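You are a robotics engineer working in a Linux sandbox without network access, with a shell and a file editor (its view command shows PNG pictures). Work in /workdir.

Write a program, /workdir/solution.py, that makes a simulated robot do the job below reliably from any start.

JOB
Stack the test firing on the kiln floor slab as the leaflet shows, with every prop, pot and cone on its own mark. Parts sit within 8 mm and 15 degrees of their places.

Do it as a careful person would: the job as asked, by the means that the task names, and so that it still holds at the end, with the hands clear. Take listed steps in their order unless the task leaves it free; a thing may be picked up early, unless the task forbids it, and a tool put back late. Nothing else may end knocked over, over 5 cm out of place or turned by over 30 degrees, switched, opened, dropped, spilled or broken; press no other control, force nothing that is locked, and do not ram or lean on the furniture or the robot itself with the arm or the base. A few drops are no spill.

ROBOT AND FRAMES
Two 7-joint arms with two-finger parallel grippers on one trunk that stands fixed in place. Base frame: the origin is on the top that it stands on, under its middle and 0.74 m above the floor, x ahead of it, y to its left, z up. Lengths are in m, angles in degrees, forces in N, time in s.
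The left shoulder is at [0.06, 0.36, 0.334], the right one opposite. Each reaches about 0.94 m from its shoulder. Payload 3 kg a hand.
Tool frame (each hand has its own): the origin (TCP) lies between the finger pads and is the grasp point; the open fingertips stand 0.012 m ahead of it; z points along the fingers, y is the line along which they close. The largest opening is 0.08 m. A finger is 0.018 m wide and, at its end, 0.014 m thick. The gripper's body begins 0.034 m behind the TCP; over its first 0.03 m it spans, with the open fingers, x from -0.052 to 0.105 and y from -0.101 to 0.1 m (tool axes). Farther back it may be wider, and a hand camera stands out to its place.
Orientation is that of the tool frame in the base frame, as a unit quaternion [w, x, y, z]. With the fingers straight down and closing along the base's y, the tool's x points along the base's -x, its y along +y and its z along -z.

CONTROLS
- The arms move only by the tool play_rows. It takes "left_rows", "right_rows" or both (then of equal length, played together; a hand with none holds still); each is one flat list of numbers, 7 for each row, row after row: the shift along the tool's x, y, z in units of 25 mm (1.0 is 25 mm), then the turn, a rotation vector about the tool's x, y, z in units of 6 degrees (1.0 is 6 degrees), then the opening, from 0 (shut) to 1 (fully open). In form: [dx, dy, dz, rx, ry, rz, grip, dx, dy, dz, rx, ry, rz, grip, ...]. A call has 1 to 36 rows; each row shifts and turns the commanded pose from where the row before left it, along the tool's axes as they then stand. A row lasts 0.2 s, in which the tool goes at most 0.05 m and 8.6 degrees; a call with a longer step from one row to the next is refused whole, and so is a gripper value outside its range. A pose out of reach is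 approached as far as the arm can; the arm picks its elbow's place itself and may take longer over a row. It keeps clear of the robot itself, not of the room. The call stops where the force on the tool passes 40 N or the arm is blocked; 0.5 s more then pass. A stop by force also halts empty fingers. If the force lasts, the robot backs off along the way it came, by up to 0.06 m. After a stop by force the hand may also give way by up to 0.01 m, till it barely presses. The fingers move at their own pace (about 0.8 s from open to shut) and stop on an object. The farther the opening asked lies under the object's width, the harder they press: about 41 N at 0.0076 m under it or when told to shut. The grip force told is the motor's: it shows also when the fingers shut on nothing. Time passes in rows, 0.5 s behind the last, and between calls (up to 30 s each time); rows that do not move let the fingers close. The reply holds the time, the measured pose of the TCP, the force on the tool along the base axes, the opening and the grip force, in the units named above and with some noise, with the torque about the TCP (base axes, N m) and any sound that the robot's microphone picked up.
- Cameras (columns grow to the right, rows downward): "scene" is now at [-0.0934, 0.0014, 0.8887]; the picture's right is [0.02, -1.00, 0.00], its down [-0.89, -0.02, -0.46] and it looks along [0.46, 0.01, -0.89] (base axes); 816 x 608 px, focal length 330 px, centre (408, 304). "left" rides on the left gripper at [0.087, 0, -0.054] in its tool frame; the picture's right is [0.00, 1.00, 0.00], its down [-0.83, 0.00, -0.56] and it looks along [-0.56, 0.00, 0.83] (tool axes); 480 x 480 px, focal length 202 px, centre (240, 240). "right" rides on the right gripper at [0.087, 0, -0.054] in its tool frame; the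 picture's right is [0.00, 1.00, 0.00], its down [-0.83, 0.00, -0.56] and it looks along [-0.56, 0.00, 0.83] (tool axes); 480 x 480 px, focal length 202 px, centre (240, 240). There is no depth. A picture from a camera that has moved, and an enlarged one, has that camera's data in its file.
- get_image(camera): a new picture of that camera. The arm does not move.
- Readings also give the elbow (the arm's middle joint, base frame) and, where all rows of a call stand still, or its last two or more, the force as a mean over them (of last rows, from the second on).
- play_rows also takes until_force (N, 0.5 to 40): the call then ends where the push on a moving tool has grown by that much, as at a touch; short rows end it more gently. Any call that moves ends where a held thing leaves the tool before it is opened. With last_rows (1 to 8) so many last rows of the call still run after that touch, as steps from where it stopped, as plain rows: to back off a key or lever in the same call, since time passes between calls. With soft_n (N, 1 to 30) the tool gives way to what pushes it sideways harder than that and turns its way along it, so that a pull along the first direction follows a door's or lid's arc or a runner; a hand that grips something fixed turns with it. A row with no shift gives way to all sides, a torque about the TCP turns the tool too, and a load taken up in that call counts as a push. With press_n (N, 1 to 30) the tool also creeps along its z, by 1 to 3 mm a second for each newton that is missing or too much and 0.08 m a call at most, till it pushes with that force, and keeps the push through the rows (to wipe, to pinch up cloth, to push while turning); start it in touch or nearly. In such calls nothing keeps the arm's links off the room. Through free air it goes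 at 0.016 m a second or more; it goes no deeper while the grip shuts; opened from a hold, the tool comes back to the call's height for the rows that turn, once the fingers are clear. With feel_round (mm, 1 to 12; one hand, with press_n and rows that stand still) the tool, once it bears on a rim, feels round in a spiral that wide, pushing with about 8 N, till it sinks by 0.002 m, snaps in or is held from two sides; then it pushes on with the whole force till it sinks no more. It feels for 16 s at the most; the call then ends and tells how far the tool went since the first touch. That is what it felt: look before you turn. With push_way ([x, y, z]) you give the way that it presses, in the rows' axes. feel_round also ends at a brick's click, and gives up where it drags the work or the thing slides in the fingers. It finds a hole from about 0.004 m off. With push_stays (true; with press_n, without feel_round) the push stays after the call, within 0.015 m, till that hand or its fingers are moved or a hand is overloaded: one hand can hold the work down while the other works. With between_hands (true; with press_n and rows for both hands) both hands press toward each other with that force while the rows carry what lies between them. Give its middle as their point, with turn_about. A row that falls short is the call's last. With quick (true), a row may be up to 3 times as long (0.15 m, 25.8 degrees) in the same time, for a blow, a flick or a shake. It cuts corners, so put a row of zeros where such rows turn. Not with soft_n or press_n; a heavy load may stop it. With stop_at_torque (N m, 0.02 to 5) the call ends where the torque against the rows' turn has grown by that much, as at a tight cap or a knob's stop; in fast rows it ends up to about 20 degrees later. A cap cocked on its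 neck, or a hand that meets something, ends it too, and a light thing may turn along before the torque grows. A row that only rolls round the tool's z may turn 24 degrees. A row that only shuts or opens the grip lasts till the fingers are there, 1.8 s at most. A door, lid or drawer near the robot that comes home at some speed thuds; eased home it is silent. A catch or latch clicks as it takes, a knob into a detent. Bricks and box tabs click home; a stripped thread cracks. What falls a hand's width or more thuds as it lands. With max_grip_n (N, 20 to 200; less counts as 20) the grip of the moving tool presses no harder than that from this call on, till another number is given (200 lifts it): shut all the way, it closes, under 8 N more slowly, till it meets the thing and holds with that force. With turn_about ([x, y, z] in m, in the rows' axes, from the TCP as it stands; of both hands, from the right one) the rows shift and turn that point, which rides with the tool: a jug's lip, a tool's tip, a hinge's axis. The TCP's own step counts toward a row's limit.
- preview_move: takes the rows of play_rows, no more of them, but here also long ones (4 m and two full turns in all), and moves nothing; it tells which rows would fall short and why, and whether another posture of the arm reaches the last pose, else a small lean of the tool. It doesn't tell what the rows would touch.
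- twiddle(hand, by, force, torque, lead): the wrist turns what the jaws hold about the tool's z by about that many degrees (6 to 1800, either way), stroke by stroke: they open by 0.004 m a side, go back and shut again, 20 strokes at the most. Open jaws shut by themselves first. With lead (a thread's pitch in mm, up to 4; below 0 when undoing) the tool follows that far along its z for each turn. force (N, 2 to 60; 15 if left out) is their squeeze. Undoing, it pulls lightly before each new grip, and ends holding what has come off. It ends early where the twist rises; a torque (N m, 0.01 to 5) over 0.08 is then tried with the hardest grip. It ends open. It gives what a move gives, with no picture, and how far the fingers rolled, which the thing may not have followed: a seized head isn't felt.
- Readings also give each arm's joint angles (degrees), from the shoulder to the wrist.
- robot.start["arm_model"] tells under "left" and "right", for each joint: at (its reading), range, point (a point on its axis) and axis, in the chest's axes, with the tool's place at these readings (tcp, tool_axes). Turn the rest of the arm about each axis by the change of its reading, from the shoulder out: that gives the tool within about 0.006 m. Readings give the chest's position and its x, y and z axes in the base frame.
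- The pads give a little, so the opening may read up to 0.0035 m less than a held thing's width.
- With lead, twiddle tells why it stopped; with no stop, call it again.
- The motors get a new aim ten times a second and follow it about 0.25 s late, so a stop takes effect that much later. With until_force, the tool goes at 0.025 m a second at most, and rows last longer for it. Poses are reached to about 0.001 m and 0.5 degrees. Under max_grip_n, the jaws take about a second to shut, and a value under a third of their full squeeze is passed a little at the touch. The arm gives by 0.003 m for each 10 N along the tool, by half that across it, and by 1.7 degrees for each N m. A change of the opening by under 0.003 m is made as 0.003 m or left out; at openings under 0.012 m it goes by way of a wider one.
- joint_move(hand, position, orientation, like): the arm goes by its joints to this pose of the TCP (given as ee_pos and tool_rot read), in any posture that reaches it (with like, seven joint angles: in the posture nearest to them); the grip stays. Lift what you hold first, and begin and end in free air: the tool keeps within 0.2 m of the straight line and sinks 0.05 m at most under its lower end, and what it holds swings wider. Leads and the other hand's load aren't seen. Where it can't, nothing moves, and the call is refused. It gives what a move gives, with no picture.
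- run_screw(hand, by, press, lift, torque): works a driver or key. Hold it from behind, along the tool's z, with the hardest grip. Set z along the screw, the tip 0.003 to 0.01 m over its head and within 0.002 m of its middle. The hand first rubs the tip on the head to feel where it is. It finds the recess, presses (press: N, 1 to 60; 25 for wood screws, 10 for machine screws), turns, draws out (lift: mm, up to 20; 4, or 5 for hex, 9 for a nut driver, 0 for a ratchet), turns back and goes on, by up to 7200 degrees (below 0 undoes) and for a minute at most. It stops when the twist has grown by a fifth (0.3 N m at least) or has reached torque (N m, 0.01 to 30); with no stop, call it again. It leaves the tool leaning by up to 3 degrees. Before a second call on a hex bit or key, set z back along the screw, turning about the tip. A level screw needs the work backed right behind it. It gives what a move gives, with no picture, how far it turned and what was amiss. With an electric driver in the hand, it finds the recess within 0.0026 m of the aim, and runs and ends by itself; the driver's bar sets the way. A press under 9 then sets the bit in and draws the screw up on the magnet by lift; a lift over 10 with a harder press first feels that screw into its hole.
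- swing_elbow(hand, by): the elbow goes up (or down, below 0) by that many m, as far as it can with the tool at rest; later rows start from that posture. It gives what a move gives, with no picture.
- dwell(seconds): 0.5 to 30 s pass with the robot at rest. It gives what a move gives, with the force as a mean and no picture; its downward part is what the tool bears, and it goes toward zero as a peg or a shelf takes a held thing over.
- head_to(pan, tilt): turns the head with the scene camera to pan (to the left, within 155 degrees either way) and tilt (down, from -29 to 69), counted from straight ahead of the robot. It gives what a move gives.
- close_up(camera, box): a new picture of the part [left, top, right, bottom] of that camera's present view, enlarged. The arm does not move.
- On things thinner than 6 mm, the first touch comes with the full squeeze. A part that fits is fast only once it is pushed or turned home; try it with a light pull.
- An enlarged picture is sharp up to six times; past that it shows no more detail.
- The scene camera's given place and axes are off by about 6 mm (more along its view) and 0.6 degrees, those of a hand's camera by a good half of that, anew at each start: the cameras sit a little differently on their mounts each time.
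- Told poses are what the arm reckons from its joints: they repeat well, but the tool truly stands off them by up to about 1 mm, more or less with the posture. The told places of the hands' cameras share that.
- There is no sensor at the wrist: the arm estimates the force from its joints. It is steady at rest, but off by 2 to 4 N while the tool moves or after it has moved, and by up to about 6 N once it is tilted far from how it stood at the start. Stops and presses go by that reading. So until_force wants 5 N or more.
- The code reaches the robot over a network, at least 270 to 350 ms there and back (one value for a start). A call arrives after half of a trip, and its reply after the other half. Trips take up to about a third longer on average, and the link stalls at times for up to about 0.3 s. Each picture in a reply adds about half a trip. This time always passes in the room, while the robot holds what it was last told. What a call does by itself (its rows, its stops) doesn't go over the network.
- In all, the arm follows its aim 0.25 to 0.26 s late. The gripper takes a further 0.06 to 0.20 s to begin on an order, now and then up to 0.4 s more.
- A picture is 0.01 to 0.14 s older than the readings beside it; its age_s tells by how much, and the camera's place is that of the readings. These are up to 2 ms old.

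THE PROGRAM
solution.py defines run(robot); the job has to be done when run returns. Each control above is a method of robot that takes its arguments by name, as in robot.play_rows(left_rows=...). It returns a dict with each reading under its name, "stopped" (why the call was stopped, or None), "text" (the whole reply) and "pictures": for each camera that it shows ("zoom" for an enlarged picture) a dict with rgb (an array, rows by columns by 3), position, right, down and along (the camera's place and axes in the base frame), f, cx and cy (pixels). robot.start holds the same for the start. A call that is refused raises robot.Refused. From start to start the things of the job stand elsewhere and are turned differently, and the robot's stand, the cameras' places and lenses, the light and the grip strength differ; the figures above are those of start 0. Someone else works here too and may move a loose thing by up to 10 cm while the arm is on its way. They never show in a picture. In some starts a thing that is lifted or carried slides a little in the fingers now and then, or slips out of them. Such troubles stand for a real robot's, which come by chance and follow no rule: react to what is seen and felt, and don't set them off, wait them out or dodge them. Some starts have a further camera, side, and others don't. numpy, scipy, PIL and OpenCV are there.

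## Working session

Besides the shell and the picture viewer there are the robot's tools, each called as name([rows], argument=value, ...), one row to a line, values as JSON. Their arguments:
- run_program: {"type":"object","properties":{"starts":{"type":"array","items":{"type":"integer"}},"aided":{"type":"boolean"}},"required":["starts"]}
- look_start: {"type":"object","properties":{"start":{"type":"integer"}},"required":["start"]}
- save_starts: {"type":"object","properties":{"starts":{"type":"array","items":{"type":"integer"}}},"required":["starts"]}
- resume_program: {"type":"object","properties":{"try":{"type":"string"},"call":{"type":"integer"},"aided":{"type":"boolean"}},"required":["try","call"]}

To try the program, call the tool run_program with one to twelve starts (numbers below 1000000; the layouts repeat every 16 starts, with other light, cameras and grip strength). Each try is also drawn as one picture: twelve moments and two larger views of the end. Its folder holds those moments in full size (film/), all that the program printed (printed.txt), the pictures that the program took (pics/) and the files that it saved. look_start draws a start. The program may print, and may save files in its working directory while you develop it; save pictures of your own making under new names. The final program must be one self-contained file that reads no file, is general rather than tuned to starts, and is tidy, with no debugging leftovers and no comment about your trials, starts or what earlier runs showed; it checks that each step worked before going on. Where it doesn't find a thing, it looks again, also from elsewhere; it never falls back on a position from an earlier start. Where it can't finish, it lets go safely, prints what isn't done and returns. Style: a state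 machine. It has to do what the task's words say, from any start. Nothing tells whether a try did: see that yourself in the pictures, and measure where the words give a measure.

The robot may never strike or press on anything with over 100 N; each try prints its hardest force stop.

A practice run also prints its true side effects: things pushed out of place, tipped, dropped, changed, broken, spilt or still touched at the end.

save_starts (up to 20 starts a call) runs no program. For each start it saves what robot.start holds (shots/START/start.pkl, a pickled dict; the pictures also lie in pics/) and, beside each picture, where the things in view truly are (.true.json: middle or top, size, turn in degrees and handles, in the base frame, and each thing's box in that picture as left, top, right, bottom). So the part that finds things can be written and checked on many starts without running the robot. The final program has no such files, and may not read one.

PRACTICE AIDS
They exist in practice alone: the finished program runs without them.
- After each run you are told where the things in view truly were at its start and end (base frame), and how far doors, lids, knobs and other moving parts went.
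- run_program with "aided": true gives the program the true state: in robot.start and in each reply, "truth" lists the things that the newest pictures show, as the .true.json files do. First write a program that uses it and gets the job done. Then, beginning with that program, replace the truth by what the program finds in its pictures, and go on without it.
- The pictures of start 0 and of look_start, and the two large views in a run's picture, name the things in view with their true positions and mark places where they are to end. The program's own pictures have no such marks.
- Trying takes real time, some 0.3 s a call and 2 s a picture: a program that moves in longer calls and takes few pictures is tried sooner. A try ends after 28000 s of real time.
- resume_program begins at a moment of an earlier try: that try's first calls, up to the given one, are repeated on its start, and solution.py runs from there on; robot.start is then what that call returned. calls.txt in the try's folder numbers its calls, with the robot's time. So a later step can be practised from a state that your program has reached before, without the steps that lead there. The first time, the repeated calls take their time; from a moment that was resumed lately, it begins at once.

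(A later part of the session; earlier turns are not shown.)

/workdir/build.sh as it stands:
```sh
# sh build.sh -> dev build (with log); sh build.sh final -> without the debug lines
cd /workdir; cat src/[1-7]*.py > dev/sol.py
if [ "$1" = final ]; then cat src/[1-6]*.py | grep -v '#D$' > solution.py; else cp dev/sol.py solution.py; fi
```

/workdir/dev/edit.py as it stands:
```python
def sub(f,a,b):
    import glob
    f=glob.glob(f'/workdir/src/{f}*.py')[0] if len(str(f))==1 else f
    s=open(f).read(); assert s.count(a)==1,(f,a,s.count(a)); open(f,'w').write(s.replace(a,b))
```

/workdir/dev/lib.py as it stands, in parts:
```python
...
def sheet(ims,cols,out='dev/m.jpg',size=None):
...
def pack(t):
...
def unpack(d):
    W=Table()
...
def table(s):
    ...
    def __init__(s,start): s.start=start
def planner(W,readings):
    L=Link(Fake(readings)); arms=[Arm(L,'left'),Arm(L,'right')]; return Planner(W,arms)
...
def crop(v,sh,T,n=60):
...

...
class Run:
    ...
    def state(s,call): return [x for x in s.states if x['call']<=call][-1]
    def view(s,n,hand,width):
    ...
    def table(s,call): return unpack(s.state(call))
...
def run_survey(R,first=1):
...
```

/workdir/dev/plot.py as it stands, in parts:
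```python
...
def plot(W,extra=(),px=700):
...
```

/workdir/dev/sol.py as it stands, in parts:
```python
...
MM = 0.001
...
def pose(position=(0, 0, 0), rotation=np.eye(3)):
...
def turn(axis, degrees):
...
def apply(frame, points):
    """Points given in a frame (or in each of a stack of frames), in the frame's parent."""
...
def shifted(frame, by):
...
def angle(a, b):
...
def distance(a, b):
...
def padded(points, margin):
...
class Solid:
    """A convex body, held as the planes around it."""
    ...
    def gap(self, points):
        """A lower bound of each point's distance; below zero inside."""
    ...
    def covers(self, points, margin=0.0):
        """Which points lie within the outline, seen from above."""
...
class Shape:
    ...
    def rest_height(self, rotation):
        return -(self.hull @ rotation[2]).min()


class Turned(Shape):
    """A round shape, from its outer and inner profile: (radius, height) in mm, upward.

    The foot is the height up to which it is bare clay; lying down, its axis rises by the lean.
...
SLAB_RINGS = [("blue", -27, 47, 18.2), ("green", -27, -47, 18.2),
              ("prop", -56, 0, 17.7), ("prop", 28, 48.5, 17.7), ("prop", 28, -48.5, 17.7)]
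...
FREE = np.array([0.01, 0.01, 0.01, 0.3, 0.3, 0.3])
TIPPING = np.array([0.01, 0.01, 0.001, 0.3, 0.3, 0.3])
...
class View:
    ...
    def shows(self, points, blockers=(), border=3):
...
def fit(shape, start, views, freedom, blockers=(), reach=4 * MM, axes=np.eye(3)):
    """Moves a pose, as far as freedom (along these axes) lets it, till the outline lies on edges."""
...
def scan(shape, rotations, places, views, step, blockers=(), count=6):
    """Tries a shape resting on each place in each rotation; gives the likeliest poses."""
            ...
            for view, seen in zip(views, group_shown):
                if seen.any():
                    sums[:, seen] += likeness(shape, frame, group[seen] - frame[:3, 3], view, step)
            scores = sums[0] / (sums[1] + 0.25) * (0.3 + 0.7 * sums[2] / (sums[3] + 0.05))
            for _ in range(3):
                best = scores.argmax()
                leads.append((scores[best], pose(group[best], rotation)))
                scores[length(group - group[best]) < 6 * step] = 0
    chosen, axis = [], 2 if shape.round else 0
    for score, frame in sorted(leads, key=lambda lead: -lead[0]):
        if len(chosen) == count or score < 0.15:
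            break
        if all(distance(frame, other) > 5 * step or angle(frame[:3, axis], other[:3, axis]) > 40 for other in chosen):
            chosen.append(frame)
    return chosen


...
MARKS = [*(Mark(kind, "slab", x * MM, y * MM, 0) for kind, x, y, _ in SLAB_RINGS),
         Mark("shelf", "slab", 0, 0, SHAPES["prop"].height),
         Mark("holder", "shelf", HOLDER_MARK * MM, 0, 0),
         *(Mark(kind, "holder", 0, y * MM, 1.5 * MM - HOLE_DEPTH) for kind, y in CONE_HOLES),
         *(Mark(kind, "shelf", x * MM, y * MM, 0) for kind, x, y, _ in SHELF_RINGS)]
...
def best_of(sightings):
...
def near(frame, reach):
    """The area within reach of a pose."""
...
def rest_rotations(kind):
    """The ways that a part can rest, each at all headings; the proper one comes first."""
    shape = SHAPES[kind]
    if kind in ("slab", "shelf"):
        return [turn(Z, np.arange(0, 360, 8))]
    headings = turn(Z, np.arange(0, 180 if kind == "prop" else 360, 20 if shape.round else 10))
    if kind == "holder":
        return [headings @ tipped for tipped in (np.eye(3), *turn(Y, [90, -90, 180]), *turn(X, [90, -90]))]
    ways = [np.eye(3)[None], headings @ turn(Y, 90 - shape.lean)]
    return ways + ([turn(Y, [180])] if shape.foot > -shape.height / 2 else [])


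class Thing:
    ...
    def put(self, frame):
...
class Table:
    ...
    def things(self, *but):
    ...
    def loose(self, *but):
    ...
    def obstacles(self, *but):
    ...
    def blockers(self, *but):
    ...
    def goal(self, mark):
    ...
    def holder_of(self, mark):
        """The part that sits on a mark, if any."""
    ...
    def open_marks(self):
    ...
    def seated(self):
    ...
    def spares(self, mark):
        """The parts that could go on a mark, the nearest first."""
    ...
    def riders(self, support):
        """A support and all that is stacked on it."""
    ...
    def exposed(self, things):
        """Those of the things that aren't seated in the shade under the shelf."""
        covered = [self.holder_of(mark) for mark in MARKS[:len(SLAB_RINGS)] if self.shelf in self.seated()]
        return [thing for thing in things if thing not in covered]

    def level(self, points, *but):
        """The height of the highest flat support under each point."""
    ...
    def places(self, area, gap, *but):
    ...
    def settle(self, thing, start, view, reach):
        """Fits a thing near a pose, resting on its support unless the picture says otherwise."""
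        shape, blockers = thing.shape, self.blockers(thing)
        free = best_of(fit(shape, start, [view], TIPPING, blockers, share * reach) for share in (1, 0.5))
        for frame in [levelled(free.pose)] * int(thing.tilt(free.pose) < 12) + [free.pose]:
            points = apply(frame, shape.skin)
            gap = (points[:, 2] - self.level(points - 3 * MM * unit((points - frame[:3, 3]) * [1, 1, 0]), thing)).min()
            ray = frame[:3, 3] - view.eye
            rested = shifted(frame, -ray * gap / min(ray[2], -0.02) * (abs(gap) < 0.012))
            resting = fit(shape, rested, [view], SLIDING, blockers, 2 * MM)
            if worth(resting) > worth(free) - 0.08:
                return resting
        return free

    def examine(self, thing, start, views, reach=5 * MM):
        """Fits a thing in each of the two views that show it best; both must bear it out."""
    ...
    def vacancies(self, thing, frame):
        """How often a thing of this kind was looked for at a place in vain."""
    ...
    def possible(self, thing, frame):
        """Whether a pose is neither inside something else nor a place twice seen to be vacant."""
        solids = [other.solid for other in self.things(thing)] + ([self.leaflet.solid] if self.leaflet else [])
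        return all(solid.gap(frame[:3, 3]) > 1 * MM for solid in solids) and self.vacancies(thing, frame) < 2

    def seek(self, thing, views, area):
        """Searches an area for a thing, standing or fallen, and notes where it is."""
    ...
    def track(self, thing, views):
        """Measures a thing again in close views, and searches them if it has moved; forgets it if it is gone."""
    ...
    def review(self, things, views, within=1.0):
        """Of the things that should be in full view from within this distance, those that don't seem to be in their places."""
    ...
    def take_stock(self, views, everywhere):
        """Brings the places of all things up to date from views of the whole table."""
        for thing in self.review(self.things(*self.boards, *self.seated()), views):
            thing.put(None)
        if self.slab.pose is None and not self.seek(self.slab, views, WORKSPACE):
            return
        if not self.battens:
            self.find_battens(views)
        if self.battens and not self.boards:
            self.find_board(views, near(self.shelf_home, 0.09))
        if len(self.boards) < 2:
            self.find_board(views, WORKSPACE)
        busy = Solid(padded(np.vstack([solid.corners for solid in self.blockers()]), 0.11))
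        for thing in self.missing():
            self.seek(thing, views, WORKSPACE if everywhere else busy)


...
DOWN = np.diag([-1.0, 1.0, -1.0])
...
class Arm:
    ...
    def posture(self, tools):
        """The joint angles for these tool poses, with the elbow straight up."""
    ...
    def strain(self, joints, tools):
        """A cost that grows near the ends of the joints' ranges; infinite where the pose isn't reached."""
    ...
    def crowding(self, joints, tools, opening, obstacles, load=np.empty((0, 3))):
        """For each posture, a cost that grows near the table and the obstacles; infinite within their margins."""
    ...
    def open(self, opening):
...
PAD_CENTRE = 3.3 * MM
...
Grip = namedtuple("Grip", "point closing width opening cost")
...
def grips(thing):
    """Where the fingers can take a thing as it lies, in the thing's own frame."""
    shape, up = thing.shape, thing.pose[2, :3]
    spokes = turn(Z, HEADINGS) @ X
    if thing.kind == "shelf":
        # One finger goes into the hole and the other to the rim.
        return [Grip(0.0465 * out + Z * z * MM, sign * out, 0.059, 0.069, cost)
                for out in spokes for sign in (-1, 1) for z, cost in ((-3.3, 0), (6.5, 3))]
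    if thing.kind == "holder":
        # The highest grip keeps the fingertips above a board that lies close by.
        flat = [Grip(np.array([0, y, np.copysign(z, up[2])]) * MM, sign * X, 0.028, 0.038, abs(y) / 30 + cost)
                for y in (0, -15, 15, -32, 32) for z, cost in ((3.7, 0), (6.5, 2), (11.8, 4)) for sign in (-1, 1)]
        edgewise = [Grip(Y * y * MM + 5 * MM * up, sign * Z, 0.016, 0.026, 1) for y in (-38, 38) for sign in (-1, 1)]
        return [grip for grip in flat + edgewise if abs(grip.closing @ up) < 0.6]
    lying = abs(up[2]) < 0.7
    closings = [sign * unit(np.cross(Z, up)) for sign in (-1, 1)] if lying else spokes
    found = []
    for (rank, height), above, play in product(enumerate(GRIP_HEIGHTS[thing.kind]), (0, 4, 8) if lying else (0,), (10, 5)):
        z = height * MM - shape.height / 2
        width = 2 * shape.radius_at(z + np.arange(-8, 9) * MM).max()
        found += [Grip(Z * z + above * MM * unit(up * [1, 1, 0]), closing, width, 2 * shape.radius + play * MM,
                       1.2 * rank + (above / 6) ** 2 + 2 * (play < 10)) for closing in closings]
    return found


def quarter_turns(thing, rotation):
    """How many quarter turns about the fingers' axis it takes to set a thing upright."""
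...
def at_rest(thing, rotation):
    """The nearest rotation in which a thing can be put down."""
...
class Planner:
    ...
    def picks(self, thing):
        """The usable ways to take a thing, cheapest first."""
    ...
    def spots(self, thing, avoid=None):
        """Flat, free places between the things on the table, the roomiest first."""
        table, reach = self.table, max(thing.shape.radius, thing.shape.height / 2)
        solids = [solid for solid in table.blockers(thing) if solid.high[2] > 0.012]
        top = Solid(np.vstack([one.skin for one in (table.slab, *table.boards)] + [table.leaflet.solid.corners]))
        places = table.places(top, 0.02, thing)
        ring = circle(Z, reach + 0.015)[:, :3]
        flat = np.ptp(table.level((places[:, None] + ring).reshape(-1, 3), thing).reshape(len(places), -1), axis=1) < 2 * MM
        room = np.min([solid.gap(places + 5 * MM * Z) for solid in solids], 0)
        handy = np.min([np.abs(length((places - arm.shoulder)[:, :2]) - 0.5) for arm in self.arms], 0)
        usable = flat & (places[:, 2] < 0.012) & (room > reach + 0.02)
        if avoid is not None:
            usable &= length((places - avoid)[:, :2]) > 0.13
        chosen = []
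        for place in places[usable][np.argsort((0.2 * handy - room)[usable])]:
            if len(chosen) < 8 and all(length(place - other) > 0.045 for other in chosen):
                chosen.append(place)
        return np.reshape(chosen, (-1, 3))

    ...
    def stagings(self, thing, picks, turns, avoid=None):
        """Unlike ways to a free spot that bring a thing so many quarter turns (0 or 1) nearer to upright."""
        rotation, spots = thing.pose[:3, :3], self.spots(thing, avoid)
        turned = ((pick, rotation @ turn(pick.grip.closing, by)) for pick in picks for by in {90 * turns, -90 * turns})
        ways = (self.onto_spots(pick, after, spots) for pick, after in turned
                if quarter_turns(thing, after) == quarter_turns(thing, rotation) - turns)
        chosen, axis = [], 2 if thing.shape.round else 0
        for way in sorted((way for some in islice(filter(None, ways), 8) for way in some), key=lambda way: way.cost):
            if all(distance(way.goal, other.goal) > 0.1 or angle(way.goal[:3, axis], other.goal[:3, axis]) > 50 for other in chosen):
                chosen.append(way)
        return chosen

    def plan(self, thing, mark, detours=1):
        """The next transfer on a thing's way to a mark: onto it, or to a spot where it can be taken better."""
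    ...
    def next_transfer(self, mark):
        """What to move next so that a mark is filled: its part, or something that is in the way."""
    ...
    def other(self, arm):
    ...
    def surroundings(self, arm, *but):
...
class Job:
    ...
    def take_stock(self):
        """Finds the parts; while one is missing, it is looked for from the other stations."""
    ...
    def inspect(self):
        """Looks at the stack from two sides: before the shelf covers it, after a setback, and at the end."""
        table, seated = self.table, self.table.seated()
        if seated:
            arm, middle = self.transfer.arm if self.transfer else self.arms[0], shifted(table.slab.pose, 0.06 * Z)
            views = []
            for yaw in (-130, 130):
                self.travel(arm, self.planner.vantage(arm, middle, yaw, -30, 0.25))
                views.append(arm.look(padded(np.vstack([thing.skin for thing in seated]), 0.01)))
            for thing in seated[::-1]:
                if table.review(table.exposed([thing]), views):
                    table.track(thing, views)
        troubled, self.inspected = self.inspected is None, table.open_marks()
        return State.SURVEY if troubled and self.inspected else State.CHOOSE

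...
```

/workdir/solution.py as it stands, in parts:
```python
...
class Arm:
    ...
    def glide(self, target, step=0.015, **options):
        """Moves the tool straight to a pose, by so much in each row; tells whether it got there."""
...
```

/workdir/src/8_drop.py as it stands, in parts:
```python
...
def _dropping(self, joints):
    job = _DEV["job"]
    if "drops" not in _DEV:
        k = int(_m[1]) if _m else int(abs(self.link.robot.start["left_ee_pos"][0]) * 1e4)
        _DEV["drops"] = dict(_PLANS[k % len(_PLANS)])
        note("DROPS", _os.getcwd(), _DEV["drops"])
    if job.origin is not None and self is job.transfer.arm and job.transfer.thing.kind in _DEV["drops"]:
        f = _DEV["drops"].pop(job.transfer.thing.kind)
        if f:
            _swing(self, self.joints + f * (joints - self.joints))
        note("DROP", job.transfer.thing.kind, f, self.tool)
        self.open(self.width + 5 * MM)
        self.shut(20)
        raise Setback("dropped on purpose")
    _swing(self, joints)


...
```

View /workdir/dev/m.jpg

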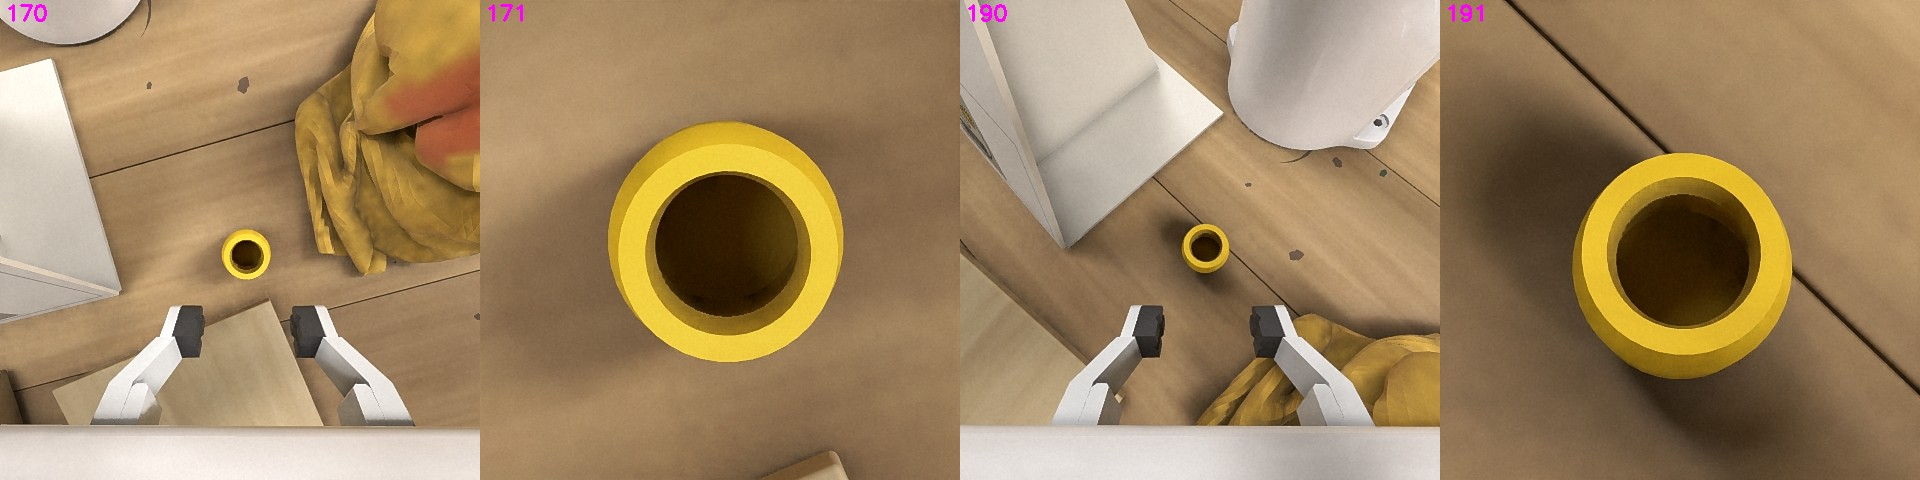

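```bash
cd /workdir && cat > dev/t15.py <<'E'
from lib import *
R=Run('016_start51'); W=R.table(238); V=run_survey(R,81); th=W.holder
T=R.table(275).holder.pose; print(fmt(T),T[:3,:3])
print([ (v.shows(apply(T,th.shape.skin),W.blockers(th)).mean(), fmt(W.settle(th,T,v,3*MM))) for v in V])
print(fmt(W.examine(th,T,V)))
busy = Solid(padded(np.vstack([solid.corners for solid in W.blockers()]), 0.11))
for rot in rest_rotations('holder')[1:3]:
  for l in scan(th.shape,rot,W.places(busy,3*MM,th),V,3*MM,W.blockers(th),12): print(fmt(l),fmt(W.examine(th,l,V)))
sheet([crop(v,th.shape,T,100) for v in V],4)
E
python3 dev/t15.py
```

```text
(534.0 127.7 14.2 yaw99 tilt89.1@95) [[-0.   -1.   -0.09]
 [ 0.01 -0.09  1.  ]
 [-1.    0.    0.01]]
[(np.float64(0.8298969072164949), '<(533.4 127.3 14.4 yaw114 tilt89.0@95) e0.94 c1.00 s0.74>'), (np.float64(0.0), '<(534.0 127.7 14.2 yaw99 tilt89.1@95) e0.00 c0.00 s0.00>'), (np.float64(1.0), '<(533.7 128.2 15.6 yaw-23 tilt91.0@95) e0.95 c0.50 s1.00>'), (np.float64(0.6185567010309279), '<(534.4 127.2 14.2 yaw-85 tilt91.6@95) e0.93 c0.41 s0.76>')]
<(533.4 127.3 14.4 yaw114 tilt89.0@95) e0.94 c0.68 s0.74>
(444.2 103.2 32.0 yaw-90 tilt90.0@-90) <(442.9 102.6 35.6 yaw-139 tilt85.9@-91) e0.52 c1.00 s0.98>
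(468.2 100.2 32.0 yaw-90 tilt90.0@-90) <(467.4 101.4 32.9 yaw-76 tilt86.7@-92) e0.49 c1.00 s0.97>
(417.2 103.2 32.0 yaw-90 tilt90.0@-90) <(418.9 102.9 33.3 yaw-77 tilt85.9@-91) e0.46 c1.00 s0.99>
(312.4 163.2 14.0 yaw180 tilt90.0@180) <(311.7 164.6 14.0 yaw78 tilt90.5@180) e0.45 c1.00 s0.31>
(486.2 97.2 32.0 yaw-100 tilt90.0@-100) <(487.1 99.6 42.7 yaw140 tilt96.8@-103) e0.32 c0.97 s0.94>
(315.3 -163.7 14.0 yaw180 tilt90.0@180) <(316.3 -165.0 15.7 yaw-166 tilt85.1@178) e0.42 c0.97 s0.55>
(534.1 130.2 14.0 yaw-80 tilt90.0@-80) <(533.5 128.9 16.2 yaw-36 tilt87.6@-82) e0.52 c0.82 s0.99>
(318.3 -139.7 14.0 yaw180 tilt90.0@180) <(318.7 -143.7 21.4 yaw-128 tilt83.3@180) e0.29 c0.93 s0.67>
(525.1 10.2 32.0 yaw0 tilt90.0@0) <(524.2 13.4 35.5 yaw92 tilt90.3@-1) e0.46 c0.90 s0.54>
(312.4 136.2 14.0 yaw180 tilt90.0@180) <(312.8 135.6 16.7 yaw82 tilt90.5@180) e0.50 c1.00 s0.68>
(525.1 67.2 32.0 yaw0 tilt90.0@0) <(526.1 68.0 35.1 yaw-30 tilt83.9@1) e0.47 c0.89 s0.84>
(312.4 91.2 14.0 yaw-170 tilt90.0@-170) <(312.6 90.7 14.4 yaw-87 tilt90.0@-179) e0.40 c1.00 s0.86>
(444.2 103.2 32.0 yaw90 tilt90.0@-90) <(442.9 102.6 35.6 yaw41 tilt85.9@-91) e0.52 c1.00 s0.98>
(468.2 100.2 32.0 yaw90 tilt90.0@-90) <(467.4 101.4 32.9 yaw104 tilt86.7@-92) e0.49 c1.00 s0.97>
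(417.2 103.2 32.0 yaw90 tilt90.0@-90) <(418.9 102.9 33.3 yaw103 tilt85.9@-91) e0.46 c1.00 s0.99>
(312.4 163.2 14.0 yaw0 tilt90.0@180) <(311.7 164.6 14.0 yaw-102 tilt90.5@180) e0.45 c1.00 s0.31>
(315.3 -163.7 14.0 yaw0 tilt90.0@180) <(316.3 -165.0 15.7 yaw14 tilt85.1@178) e0.42 c0.97 s0.55>
(486.2 97.2 32.0 yaw80 tilt90.0@-100) <(487.1 99.6 42.7 yaw-40 tilt96.8@-103) e0.32 c0.97 s0.94>
(534.1 130.2 14.0 yaw100 tilt90.0@-80) <(533.5 128.9 16.2 yaw144 tilt87.6@-82) e0.52 c0.77 s0.99>
(525.1 67.2 32.0 yaw180 tilt90.0@-0) <(526.1 68.0 35.1 yaw150 tilt83.9@1) e0.47 c0.89 s0.84>
(318.3 -139.7 14.0 yaw0 tilt90.0@180) <(318.7 -143.7 21.4 yaw52 tilt83.3@180) e0.29 c0.93 s0.67>
(525.1 10.2 32.0 yaw180 tilt90.0@-0) <(524.2 13.4 35.5 yaw-88 tilt90.3@-1) e0.46 c0.90 s0.54>
(312.4 136.2 14.0 yaw0 tilt90.0@180) <(312.8 135.6 16.7 yaw-98 tilt90.5@180) e0.50 c1.00 s0.68>
(525.1 43.2 32.0 yaw180 tilt90.0@-0) <(524.7 42.3 35.8 yaw-150 tilt83.7@-2) e0.56 c0.94 s0.63>
```

View /workdir/dev/m.jpg

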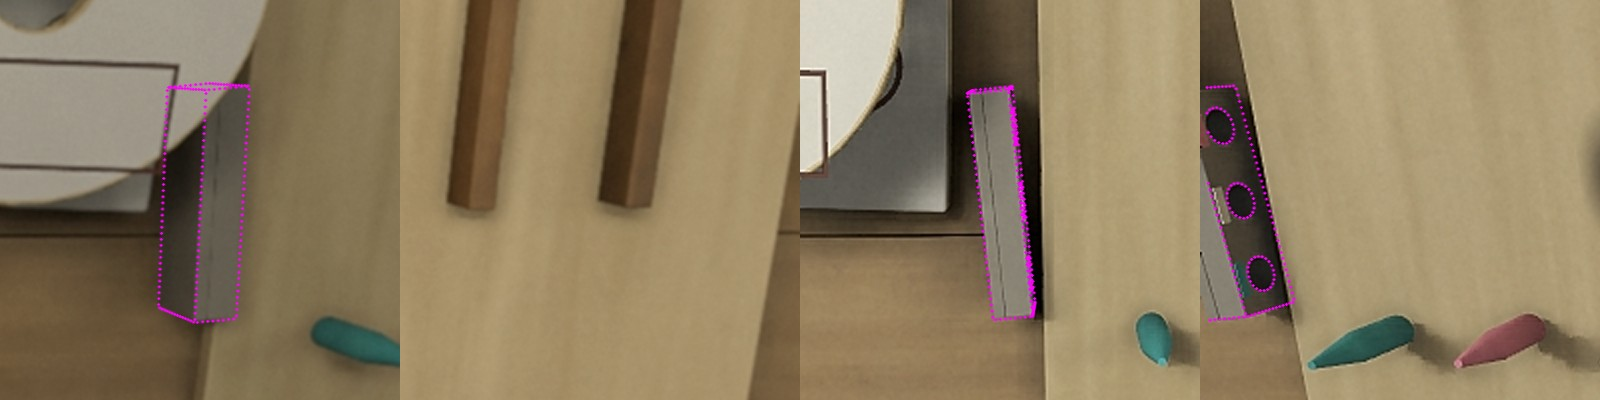

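```bash
cd /workdir && cat runs/01[456]_*/log.txt | awk '$4=="seek" && $6>0 && $6<0.62' | cut -c1-130 | sort -k6 | head -30; cat > dev/e1.py <<'E'
from edit import sub
sub(2,'''    chosen, axis = [], 2 if shape.round else 0
    for score''','''    chosen = []
    for score''')
sub(2,'''distance(frame, other) > 5 * step or angle(frame[:3, axis], other[:3, axis]) > 40''','''distance(frame, other) > 5 * step or shape.twist(frame, other) > 40''')
sub(5,'''        chosen, axis = [], 2 if thing.shape.round else 0
''','''        chosen = []
''')
sub(5,'''angle(way.goal[:3, axis], other.goal[:3, axis]) > 50''','''thing.shape.twist(way.goal, other.goal) > 50''')
sub(1,'''        return -(self.hull @ rotation[2]).min()
''','''        return -(self.hull @ rotation[2]).min()

    def twist(self, a, b):
        """How far two poses are turned from each other; a round shape's spin doesn't count."""
        return angle(a[:3, :3].T, b[:3, :3].T)[2 * self.round:].max()
''')
sub(3,"20 if shape.round else 10))","20 if shape.round else 7.5))")
sub(3,'''        covered = [self.holder_of(mark) for mark in MARKS[:len(SLAB_RINGS)] if self.shelf in self.seated()]
''','''        roofed = self.shelf in self.riders(self.slab)
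        covered = [self.holder_of(mark) for mark in MARKS[:len(SLAB_RINGS)] if roofed]
''')
sub(3,'''        free = best_of(fit(shape, start, [view], TIPPING, blockers, share * reach) for share in (1, 0.5))
''','''        freedom = FREE if thing is self.shelf else TIPPING
        free = best_of(fit(shape, start, [view], freedom, blockers, share * reach) for share in (1, 0.5))
''')
sub(3,'''        return all(solid.gap(frame[:3, 3]) > 1 * MM for solid in solids) and self.vacancies(thing, frame) < 2
''','''        core = apply(frame, np.vstack([share * thing.shape.skin for share in (0.2, 0.4, 0.6)]))
        return all(solid.gap(core).min() > -2 * MM for solid in solids) and self.vacancies(thing, frame) < 2
''')
sub(3,'''        for thing in self.review(self.things(*self.boards, *self.seated()), views):
''','''        seated = self.seated()
        for thing in self.review(self.loose(*seated) if seated else self.things(*self.boards), views):
''')
sub(6,'''            for thing in seated[::-1]:
''','''            if table.shelf.pose is None:
                table.seek(table.shelf, views, near(middle, 0.1))
            for thing in seated[::-1]:
''')
sub(5,'''        edgewise = [Grip(Y * y * MM + 5 * MM * up, sign * Z, 0.016, 0.026, 1) for y in (-38, 38) for sign in (-1, 1)]
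''','''        edgewise = [Grip((y * Y + x * up[0] * X) * MM, sign * Z, 0.016, 0.026, x / 5)
                    for y in (-38, 0, 38) for x in (5, 11, 16) for sign in (-1, 1)]
''')
E
python3 dev/e1.py; sh build.sh; cat > dev/t15.py <<'E'
from lib import *
DEV['echo']=True
R=Run('016_start8'); W=R.table(212); V=run_survey(R,72); W.take_stock(V,False); print('true 479 -153 29 tilt 5')
W.track(W.shelf,[R.view(89,'right',.069),R.view(88,'right',.069)])
P=planner(W,R.state(212)['readings']); print(fmt(P.next_transfer(W.open_marks()[0])))
R=Run('016_start12'); W=R.table(181); W.shelf.put(None); V=[R.view(k,'left',0) for k in (69,70)]; W.seek(W.shelf,V,near(W.slab.pose,.1)); print('true 468 -14 82')
print([t.kind for t in W.review(W.exposed(W.seated()),V)]);  V=run_survey(R,71); W.take_stock(V,False)
P=planner(W,R.state(212)['readings']); print(fmt(P.next_transfer(W.open_marks()[0])))
R=Run('016_start51'); W=R.table(238); W.holder.put(None); V=run_survey(R,81); W.take_stock(V,False)
P=planner(W,R.state(238)['readings']); DEV['echo']=False
for k in range(5):
    t0=time.time(); tr=P.next_transfer(W.open_marks()[0]); print(fmt(tr),time.time()-t0)
    if not tr or tr.mark: break
    tr.thing.put(tr.goal)
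E
python3 dev/t15.py
```

```text
386 c239 p96 seek holder 0.37 (521.1 4.8 72.1 yaw-95 tilt94.3@175) ERR[-12.9 -122.2 58.1] tilt 90
82 c52 p22 seek prop 0.53 (621.3 -374.6 11.0 yaw-79 tilt91.7@93) ERR[0.3 -2.6 -2.0] tilt 90
331 c188 p70 seek prop 0.57 (556.6 25.9 30.0 yaw-0 tilt7.2@52) ERR[68.6 -43.1 -18.0] tilt 0
73 c52 p22 seek prop 0.57 (663.6 111.2 30.0 yaw0 tilt0.0) ERR[-0.4 1.2 0.0] tilt 0
73 c52 p22 seek prop 0.59 (572.0 -404.7 30.0 yaw0 tilt0.0) ERR[-1.0 -0.7 -0.0] tilt 0
72 c52 p22 seek prop 0.59 (670.1 -227.8 30.0 yaw-0 tilt0.0) ERR[-0.9 -0.8 0.0] tilt 0
116 c52 p22 seek prop 0.60 (611.7 -416.7 30.0 yaw0 tilt0.0) ERR[-1.3 -1.7 -0.0] tilt 0
72 c52 p22 seek prop 0.61 (562.2 -216.8 39.0 yaw-0 tilt0.0) ERR[-0.8 0.2 -0.0] tilt 0
116 c52 p22 seek prop 0.61 (562.6 -217.6 39.0 yaw-0 tilt0.0) ERR[-1.4 -1.6 -0.0] tilt 0
82 c52 p22 seek prop 0.61 (572.5 -404.8 30.0 yaw-0 tilt0.0) ERR[-0.5 -0.8 -0.0] tilt 0
74 c52 p22 seek prop 0.61 (611.7 -358.9 30.0 yaw-0 tilt0.0) ERR[-0.3 0.1 -0.0] tilt 0
72 c52 p22 seek prop 0.61 (669.1 -272.4 30.0 yaw-0 tilt0.0) ERR[-1.9 -0.4 0.0] tilt 0
None c0 p0 review shelf <(478.1 -153.7 29.8 yaw-2 tilt4.2@63) e0.75 c0.96 s1.00> 12.76 was 
None c0 p0 seek shelf 0.84 (478.1 -157.2 23.6 yaw-2 tilt6.7@86) 
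true 479 -153 29 tilt 5
None c0 p0 track shelf <(478.5 -152.6 28.2 yaw-2 tilt5.1@84) e0.88 c0.96 s0.97> [0.4 4.6 4.6] 
<left shelf cost 0.9 pitch 0 at [44.9 -12.0 -3.3] open 69 goal (471.3 0.9 82.0 yaw4 tilt0.0) MARK>
None c0 p0 seek shelf 0.79 (466.8 -12.6 80.9 yaw-4 tilt0.7) 
true 468 -14 82
[]
<right shelf cost 5.7 pitch 30 at [-44.9 -12.0 6.5] open 69 goal (454.2 24.6 82.0 yaw-6 tilt0.0) MARK>
None c0 p0 seek holder 0.57 (533.4 127.4 14.3 yaw108 tilt89.0@95) 
<right teal cost 0.1 pitch 0 at [0.0 -0.0 -5.5] open 23 goal (628.2 -73.9 28.0 yaw60 tilt0.0) spot> 92.51716375350952
None 187.50515174865723
```

```bash
cd /workdir && cat > dev/t15.py <<'E'
from lib import *
R=Run('016_start51'); W=R.table(310); P=planner(W,R.state(310)['readings']); th=W.holder
for name,T in (('asis',th.pose),('edge',pose([.65,.05,.014],turn(Z,30)@turn(Y,90))),('end',pose([.65,.05,.045],turn(Z,30)@turn(X,90))),('inv',pose([.65,.05,.008],turn(Z,30)@turn(X,180)))):
    th.put(T); pk=P.picks(th); print(name,len(pk),sorted({p.pitch for p in pk}),quarter_turns(th,T), len(P.spots(th)))
    t0=time.time(); st=P.stagings(th,pk,1); print('  ',len(st),st and fmt(st[0]),time.time()-t0)
E
python3 dev/t15.py
```

```text
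asis 40 [-38, -30, -15, 0, 15, 30, 38, 45, 52] 2 7
   10 <left holder cost 5.1 pitch 30 at [-11.0 -38.0 -0.0] open 26 goal (450.1 244.5 54.0 yaw155 tilt90.0@-115) spot> 0.4914252758026123
edge 152 [-38, -30, -15, 0, 15, 30, 38, 45, 52] 2 7
   15 <right holder cost 2.9 pitch -30 at [-5.0 0.0 0.0] open 26 goal (291.8 -292.8 45.0 yaw150 tilt90.0@-120) spot> 1.1984190940856934
end 198 [-52, -45, -38, -30, -15, 0, 15, 30, 38, 45, 52] 1 7
   6 <right holder cost 5.2 pitch -38 at [0.0 0.0 6.5] open 38 goal (628.2 65.4 8.0 yaw-150 tilt0.0) spot> 1.528386116027832
inv 189 [-38, -30, -15, 0, 15, 30, 38, 45, 52] 2 7
   9 <right holder cost 4.6 pitch -30 at [0.0 0.0 -6.5] open 38 goal (291.8 -292.8 45.0 yaw-120 tilt90.0@150) spot> 1.2407207489013672
```

```bash
cd /workdir && cat > dev/t15.py <<'E'
from lib import *
R=Run('016_start51'); W=R.table(310); P=planner(W,R.state(310)['readings']); th=W.holder; mark=W.open_marks()[0]; print(mark,P.spots(th))
for w in P.stagings(th,P.picks(th),1)[:10]:
    th.put(w.goal); pk=P.picks(th); st=P.stagings(th,pk,1); print(fmt(w),len(pk),len(st), w.goal[2,:3])
    for v in st[:2]:
        th.put(v.goal); print('    ',fmt(v),fmt(P.plan(th,mark,1)))
E
python3 dev/t15.py
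```

```text
Mark(kind='holder', support='shelf', x=0.046, y=0, rise=0) [[ 0.45  0.24  0.01]
 [ 0.49  0.2   0.01]
 [ 0.51  0.26  0.01]
 [ 0.63  0.07  0.  ]
 [ 0.29 -0.29  0.  ]
 [ 0.61  0.01  0.  ]
 [ 0.25  0.28  0.  ]]
<left holder cost 5.1 pitch 30 at [-11.0 -38.0 -0.0] open 26 goal (450.1 244.5 54.0 yaw155 tilt90.0@-115) spot> 265 0 [-0. -1. -0.]
<left holder cost 5.1 pitch 30 at [-11.0 -38.0 -0.0] open 26 goal (489.7 204.7 54.0 yaw-115 tilt90.0@-25) spot> 273 0 [-0. -1. -0.]
<left holder cost 5.1 pitch 30 at [-11.0 -38.0 -0.0] open 26 goal (628.2 65.4 45.0 yaw-115 tilt90.0@-25) spot> 176 0 [-0. -1. -0.]
<left holder cost 5.1 pitch 30 at [-11.0 -38.0 -0.0] open 26 goal (252.2 284.3 45.0 yaw-175 tilt90.0@-85) spot> 36 0 [-0. -1. -0.]
<left holder cost 5.2 pitch 30 at [-11.0 -38.0 -0.0] open 26 goal (509.5 264.4 54.0 yaw-55 tilt90.0@35) spot> 224 0 [-0. -1. -0.]
<left holder cost 5.3 pitch -30 at [-11.0 -38.0 -0.0] open 26 goal (450.1 244.5 54.0 yaw95 tilt90.0@-175) spot> 228 0 [-0. -1. -0.]
<left holder cost 5.3 pitch -30 at [-11.0 -38.0 -0.0] open 26 goal (509.5 264.4 54.0 yaw35 tilt90.0@125) spot> 266 0 [-0. -1. -0.]
<left holder cost 6.1 pitch 38 at [-11.0 -38.0 -0.0] open 26 goal (291.8 -292.8 45.0 yaw-175 tilt90.0@-85) spot> 60 0 [-0. -1. -0.]
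<left holder cost 6.8 pitch 38 at [-11.0 -38.0 -0.0] open 26 goal (628.2 65.4 45.0 yaw-55 tilt90.0@35) spot> 224 0 [-0. -1. -0.]
<left holder cost 6.9 pitch -38 at [-11.0 -38.0 -0.0] open 26 goal (628.2 65.4 45.0 yaw35 tilt90.0@125) spot> 227 0 [-0. -1. -0.]
```

```bash
cd /workdir && cat > dev/e1.py <<'E'
from edit import sub
sub(5,"np.copysign(z, up[2])","np.copysign(z, up[2] + 0.7)")
sub(3,"best, best_rank = None, 0.0","best, best_rank = None, 0.4")
E
python3 dev/e1.py; sh build.sh; cat > dev/t15.py <<'E'
from lib import *
R=Run('016_start51'); W=R.table(310); P=planner(W,R.state(310)['readings']); th=W.holder
for k in range(5):
    t0=time.time(); tr=P.next_transfer(W.open_marks()[0]); print(fmt(tr),time.time()-t0)
    if not tr or tr.mark: break
    tr.thing.put(tr.goal)
E
python3 dev/t15.py
cat > dev/t16.py <<'E'
# planner coverage: each part, when its turn comes, is displaced by 4..10 cm
from lib import *
rng=np.random.default_rng(int(sys.argv[1]))
for d in sys.argv[2:]:
    R=Run(d); S=[s for s in R.states if s['state']=='CHOOSE'][0]; W=unpack(S); P=planner(W,S['readings']); n=0
    for mark in MARKS:
        th=W.spares(mark)[0]; T0=th.pose
        for rep in range(2 if mark.kind!='shelf' else 0):
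            for _ in range(200):
                T=pose(T0[:3,3]+turn(Z,rng.uniform(0,360))@X*rng.uniform(.05,.1),turn(Z,rng.uniform(-30,30))@at_rest(th,T0[:3,:3]))
                sk=apply(T,th.shape.skin); lv=W.level(sk+Z,th)
                if np.ptp(lv)>1e-3 or lv[0]>.012 or T[0,3]>.72: continue
                T=shifted(T,Z*(lv[0]-sk[:,2].min())); th.put(T)
                if all(not o.solid.covers(th.skin,.006).any() for o in W.obstacles(th,*W.boards)): break
            else: continue
            t0=time.time(); tr=P.next_transfer(mark); n+=1
            if not tr or tr.thing.kind!=mark.kind or time.time()-t0>25: print(d,mark.kind,fmt(T),fmt(tr),round(time.time()-t0),flush=True)
            if not tr: pickle.dump((pack(W),S['readings']),open(f'dev/fail_{d}_{mark.kind}.pkl','wb'))
        th.put(W.goal(mark))
    print(d,'done',n,flush=True)
E
(python3 dev/t16.py 1 013_start0 015_start1 015_start2 013_start3 013_start4 015_start5 014_start6 015_start23 > dev/o1.txt 2>&1 &  python3 dev/t16.py 2 014_start8 013_start9 014_start10 014_start11 015_start12 015_start29 015_start14 014_start15 > dev/o2.txt 2>&1; wait); cat dev/o1.txt dev/o2.txt | cut -c1-200
```

```text
<left holder cost 13.3 pitch 30 at [-11.0 -38.0 -0.0] open 26 goal (628.2 65.4 45.0 yaw-115 tilt90.0@-25) spot> 13.050326824188232
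<left holder cost 8.2 pitch 0 at [0.0 -15.0 3.7] open 38 goal (608.4 5.7 45.0 yaw-55 tilt90.0@35) spot> 9.877167463302612
<left holder cost 7.6 pitch -38 at [0.0 0.0 6.5] open 38 goal (608.4 5.7 8.0 yaw125 tilt0.0) spot> 2.490048408508301
<left holder cost 2.6 pitch 0 at [0.0 -15.0 3.7] open 38 goal (495.9 22.3 94.4 yaw-2 tilt0.0) MARK> 0.23802614212036133
013_start0 done 22
015_start1 green (248.2 247.0 23.5 yaw-25 tilt0.0) None 1
015_start1 done 22
015_start2 done 22
013_start3 holder (301.0 315.3 8.0 yaw-134 tilt0.0) None 0
013_start3 holder (267.3 291.4 8.0 yaw-154 tilt0.0) None 0
013_start3 done 22
013_start4 red (271.0 283.2 17.3 yaw162 tilt81.0@164) None 0
013_start4 done 22
015_start5 done 22
014_start6 done 22
015_start23 yellow (231.7 324.7 17.0 yaw-112 tilt90.0@158) None 0
015_start23 yellow (258.3 359.0 17.0 yaw-71 tilt90.0@-161) None 0
015_start23 done 22
014_start8 holder (556.3 118.7 8.0 yaw-90 tilt0.0) <right yellow cost 0.3 pitch 0 at [0.0 0.0 0.0] open 44 goal (621.2 -87.2 21.0 yaw150 tilt0.0) spot> 1
014_start8 done 22
013_start9 done 22
014_start10 yellow (169.2 362.2 21.0 yaw-20 tilt0.0) None 0
014_start10 done 22
014_start11 done 22
015_start12 done 22
015_start29 done 22
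015_start14 holder (404.0 373.4 8.0 yaw-92 tilt0.0) None 0
015_start14 done 22
014_start15 green (230.9 344.1 23.5 yaw8 tilt0.0) None 0
014_start15 done 22
```

```bash
cd /workdir && cat > dev/t15.py <<'E'
from lib import *
from plot import plot
ims=[]
for f in ('015_start14_holder','013_start3_holder'):
    d,rd=pickle.load(open(f'dev/fail_{f}.pkl','rb')); W=unpack(d); P=planner(W,rd); th=W.holder; ims.append(plot(W,px=500))
    print(f,len(P.picks(th)),len(P.spots(th)),W.cloth.solid.high)
    for a in P.arms:
        obs=P.surroundings(a,th)
        for sg in (0,180):
            for pitch in (-30,0,30,45):
                T=(th.pose@pose([0,0,.0065],turn(Z,90+sg)@DOWN@turn(Y,pitch))@pose(-PAD_CENTRE*Z))[None]; j=a.posture(T)
                print(' ',a.name,sg,pitch,j.round(),a.strain(j,T),[k-len(obs) for k,o in enumerate(obs) if not np.isfinite(a.crowding(j,T,.038,[o]))[0]])
sheet(ims,2)
E
python3 dev/t15.py
```

```text
015_start14_holder 0 7 [0.36 0.57 0.11]
  left 0 -30 [[  -2.   18.    0.  153.  175.   22. -178.]] [inf] [-21]
  left 0 0 [[ -2.  31.   0. 131.   0.  18.  -4.]] [inf] [-21]
  left 0 30 [[ -2.  23.   0. 143.  -2.  44.  -1.]] [0.] [-21]
  left 0 45 [[ -1.  31.   0. 131.  -2.  63.  -1.]] [0.] [-21]
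  left 180 -30 [[  -2.   23.    0.  143.   -2.   44. -181.]] [0.] [-21]
  left 180 0 [[  -2.   31.    0.  131.    0.   18. -184.]] [inf] [-21]
  left 180 30 [[ -2.  18.   0. 153. 175.  22.   2.]] [inf] [-21]
  left 180 45 [[ -4.  18.   0. 162. 175.  45.   0.]] [inf] [-21]
  right 0 -30 [[ 70.  74.   0.  50. -37.  52.  93.]] [0.14] [-21, -9]
  right 0 0 [[65. 81.  0. 33. -0. 67. 67.]] [inf] [-21, -9]
  right 0 30 [[59. 80.  0. 33. 26. 84. 54.]] [inf] [-21, -9]
  right 0 45 [[56. 81.  0. 33. 37. 93. 50.]] [inf] [-21, -9]
  right 180 -30 [[  59.   80.    0.   33.   26.   84. -126.]] [inf] [-21, -9]
  right 180 0 [[  65.   81.    0.   33.   -0.   67. -113.]] [inf] [-21, -9]
  right 180 30 [[ 70.  74.   0.  50. -37.  52. -87.]] [0.14] [-21, -9]
  right 180 45 [[ 72.  75.   0.  51. -56.  55. -72.]] [0.11] [-21, -9, -5]
013_start3_holder 0 8 [0.36 0.57 0.11]
  left 0 -30 [[  11.   11.    0.  172.  131.   32. -184.]] [inf] [-1]
  left 0 0 [[ 18.  21.   0. 154.   0.   5. -46.]] [inf] [-9]
  left 0 30 [[ 24.  13.   0. 166. -40.  31.  -1.]] [0.27] [-9]
  left 0 45 [[ 31.  19.   0. 158. -31.  47.  -2.]] [0.05] [-9]
  left 180 -30 [[  24.   13.    0.  166.  -40.   31. -181.]] [0.27] [-9]
  left 180 0 [[ 18.  21.   0. 154.   0.   5. 134.]] [inf] [-9]
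  left 180 30 [[ 11.  11.   0. 172. 131.  32.  -4.]] [inf] [-1]
  left 180 45 [[ -5.  16.   0. 173. 118.  49. -11.]] [inf] [-1]
  right 0 -30 [[  77.   66.    0.   59.  -18.   80. -211.]] [inf] [-9, -5, -2]
  right 0 0 [[  72.   50.    0.   92.   -0.   38. -224.]] [inf] [-9, -5]
  right 0 30 [[ 73.  47.   0. 101.  66.  22.  77.]] [0.06] [-9]
  right 0 45 [[ 70.  47.   0. 101.  95.  31.  48.]] [0.] [-9]
  right 180 -30 [[  73.   47.    0.  101.   66.   22. -103.]] [0.06] [-9]
  right 180 0 [[ 72.  50.   0.  92.  -0.  38. -44.]] [0.] [-9, -5]
  right 180 30 [[ 77.  66.   0.  59. -18.  80. -31.]] [0.] [-9, -5, -2]
  right 180 45 [[ 80.  81.   0.  33. -25. 104. -33.]] [inf] [-9, -5, -2]
```

View /workdir/dev/m.jpg

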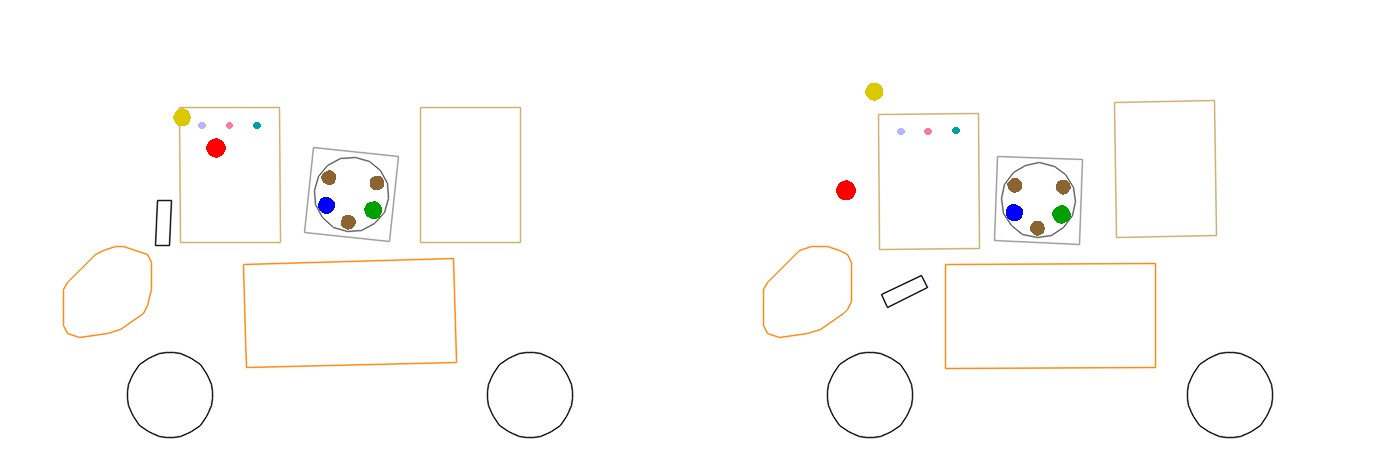

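```bash
cd /workdir && cat > dev/e1.py <<'E'
from edit import sub
import re
f='/workdir/src/8_drop.py'; s=open(f).read()
s=re.sub(r'_PLANS = .*?\)\]\n','''_PLANS = [dict(teal=-0.01, pink=-0.4), dict(shelf=0.35, white=-0.85), dict(holder=0.5, red=0.7), dict(white=-0.3, prop=-0.9),
          dict(blue=-0.9, teal=0.7, yellow=0.9), dict(shelf=0.85, pink=-0.01), dict(shelf=0.6, holder=0.7)]
''',s,flags=re.S)
s=s.replace('''self.joints + f * (joints - self.joints))
''','''self.joints + abs(f) * (joints - self.joints))
        if f < 0:
            self.glide(shifted(self.tool, 0.03 * Z))
            for by in (-38, 38):
                T = self.tool @ pose(rotation=turn(Y, by))
                if abs(self.posture(T) - self.posture(self.tool)).max() < 80 and np.isfinite(self.strain(self.posture(T), T)):
                    self.glide(T)
                    break
''')
open(f,'w').write(s)
E
python3 dev/e1.py; sh build.sh; cat src/8_drop.py >> solution.py; python3 -c "import solution"
```

```text
(no output)
```

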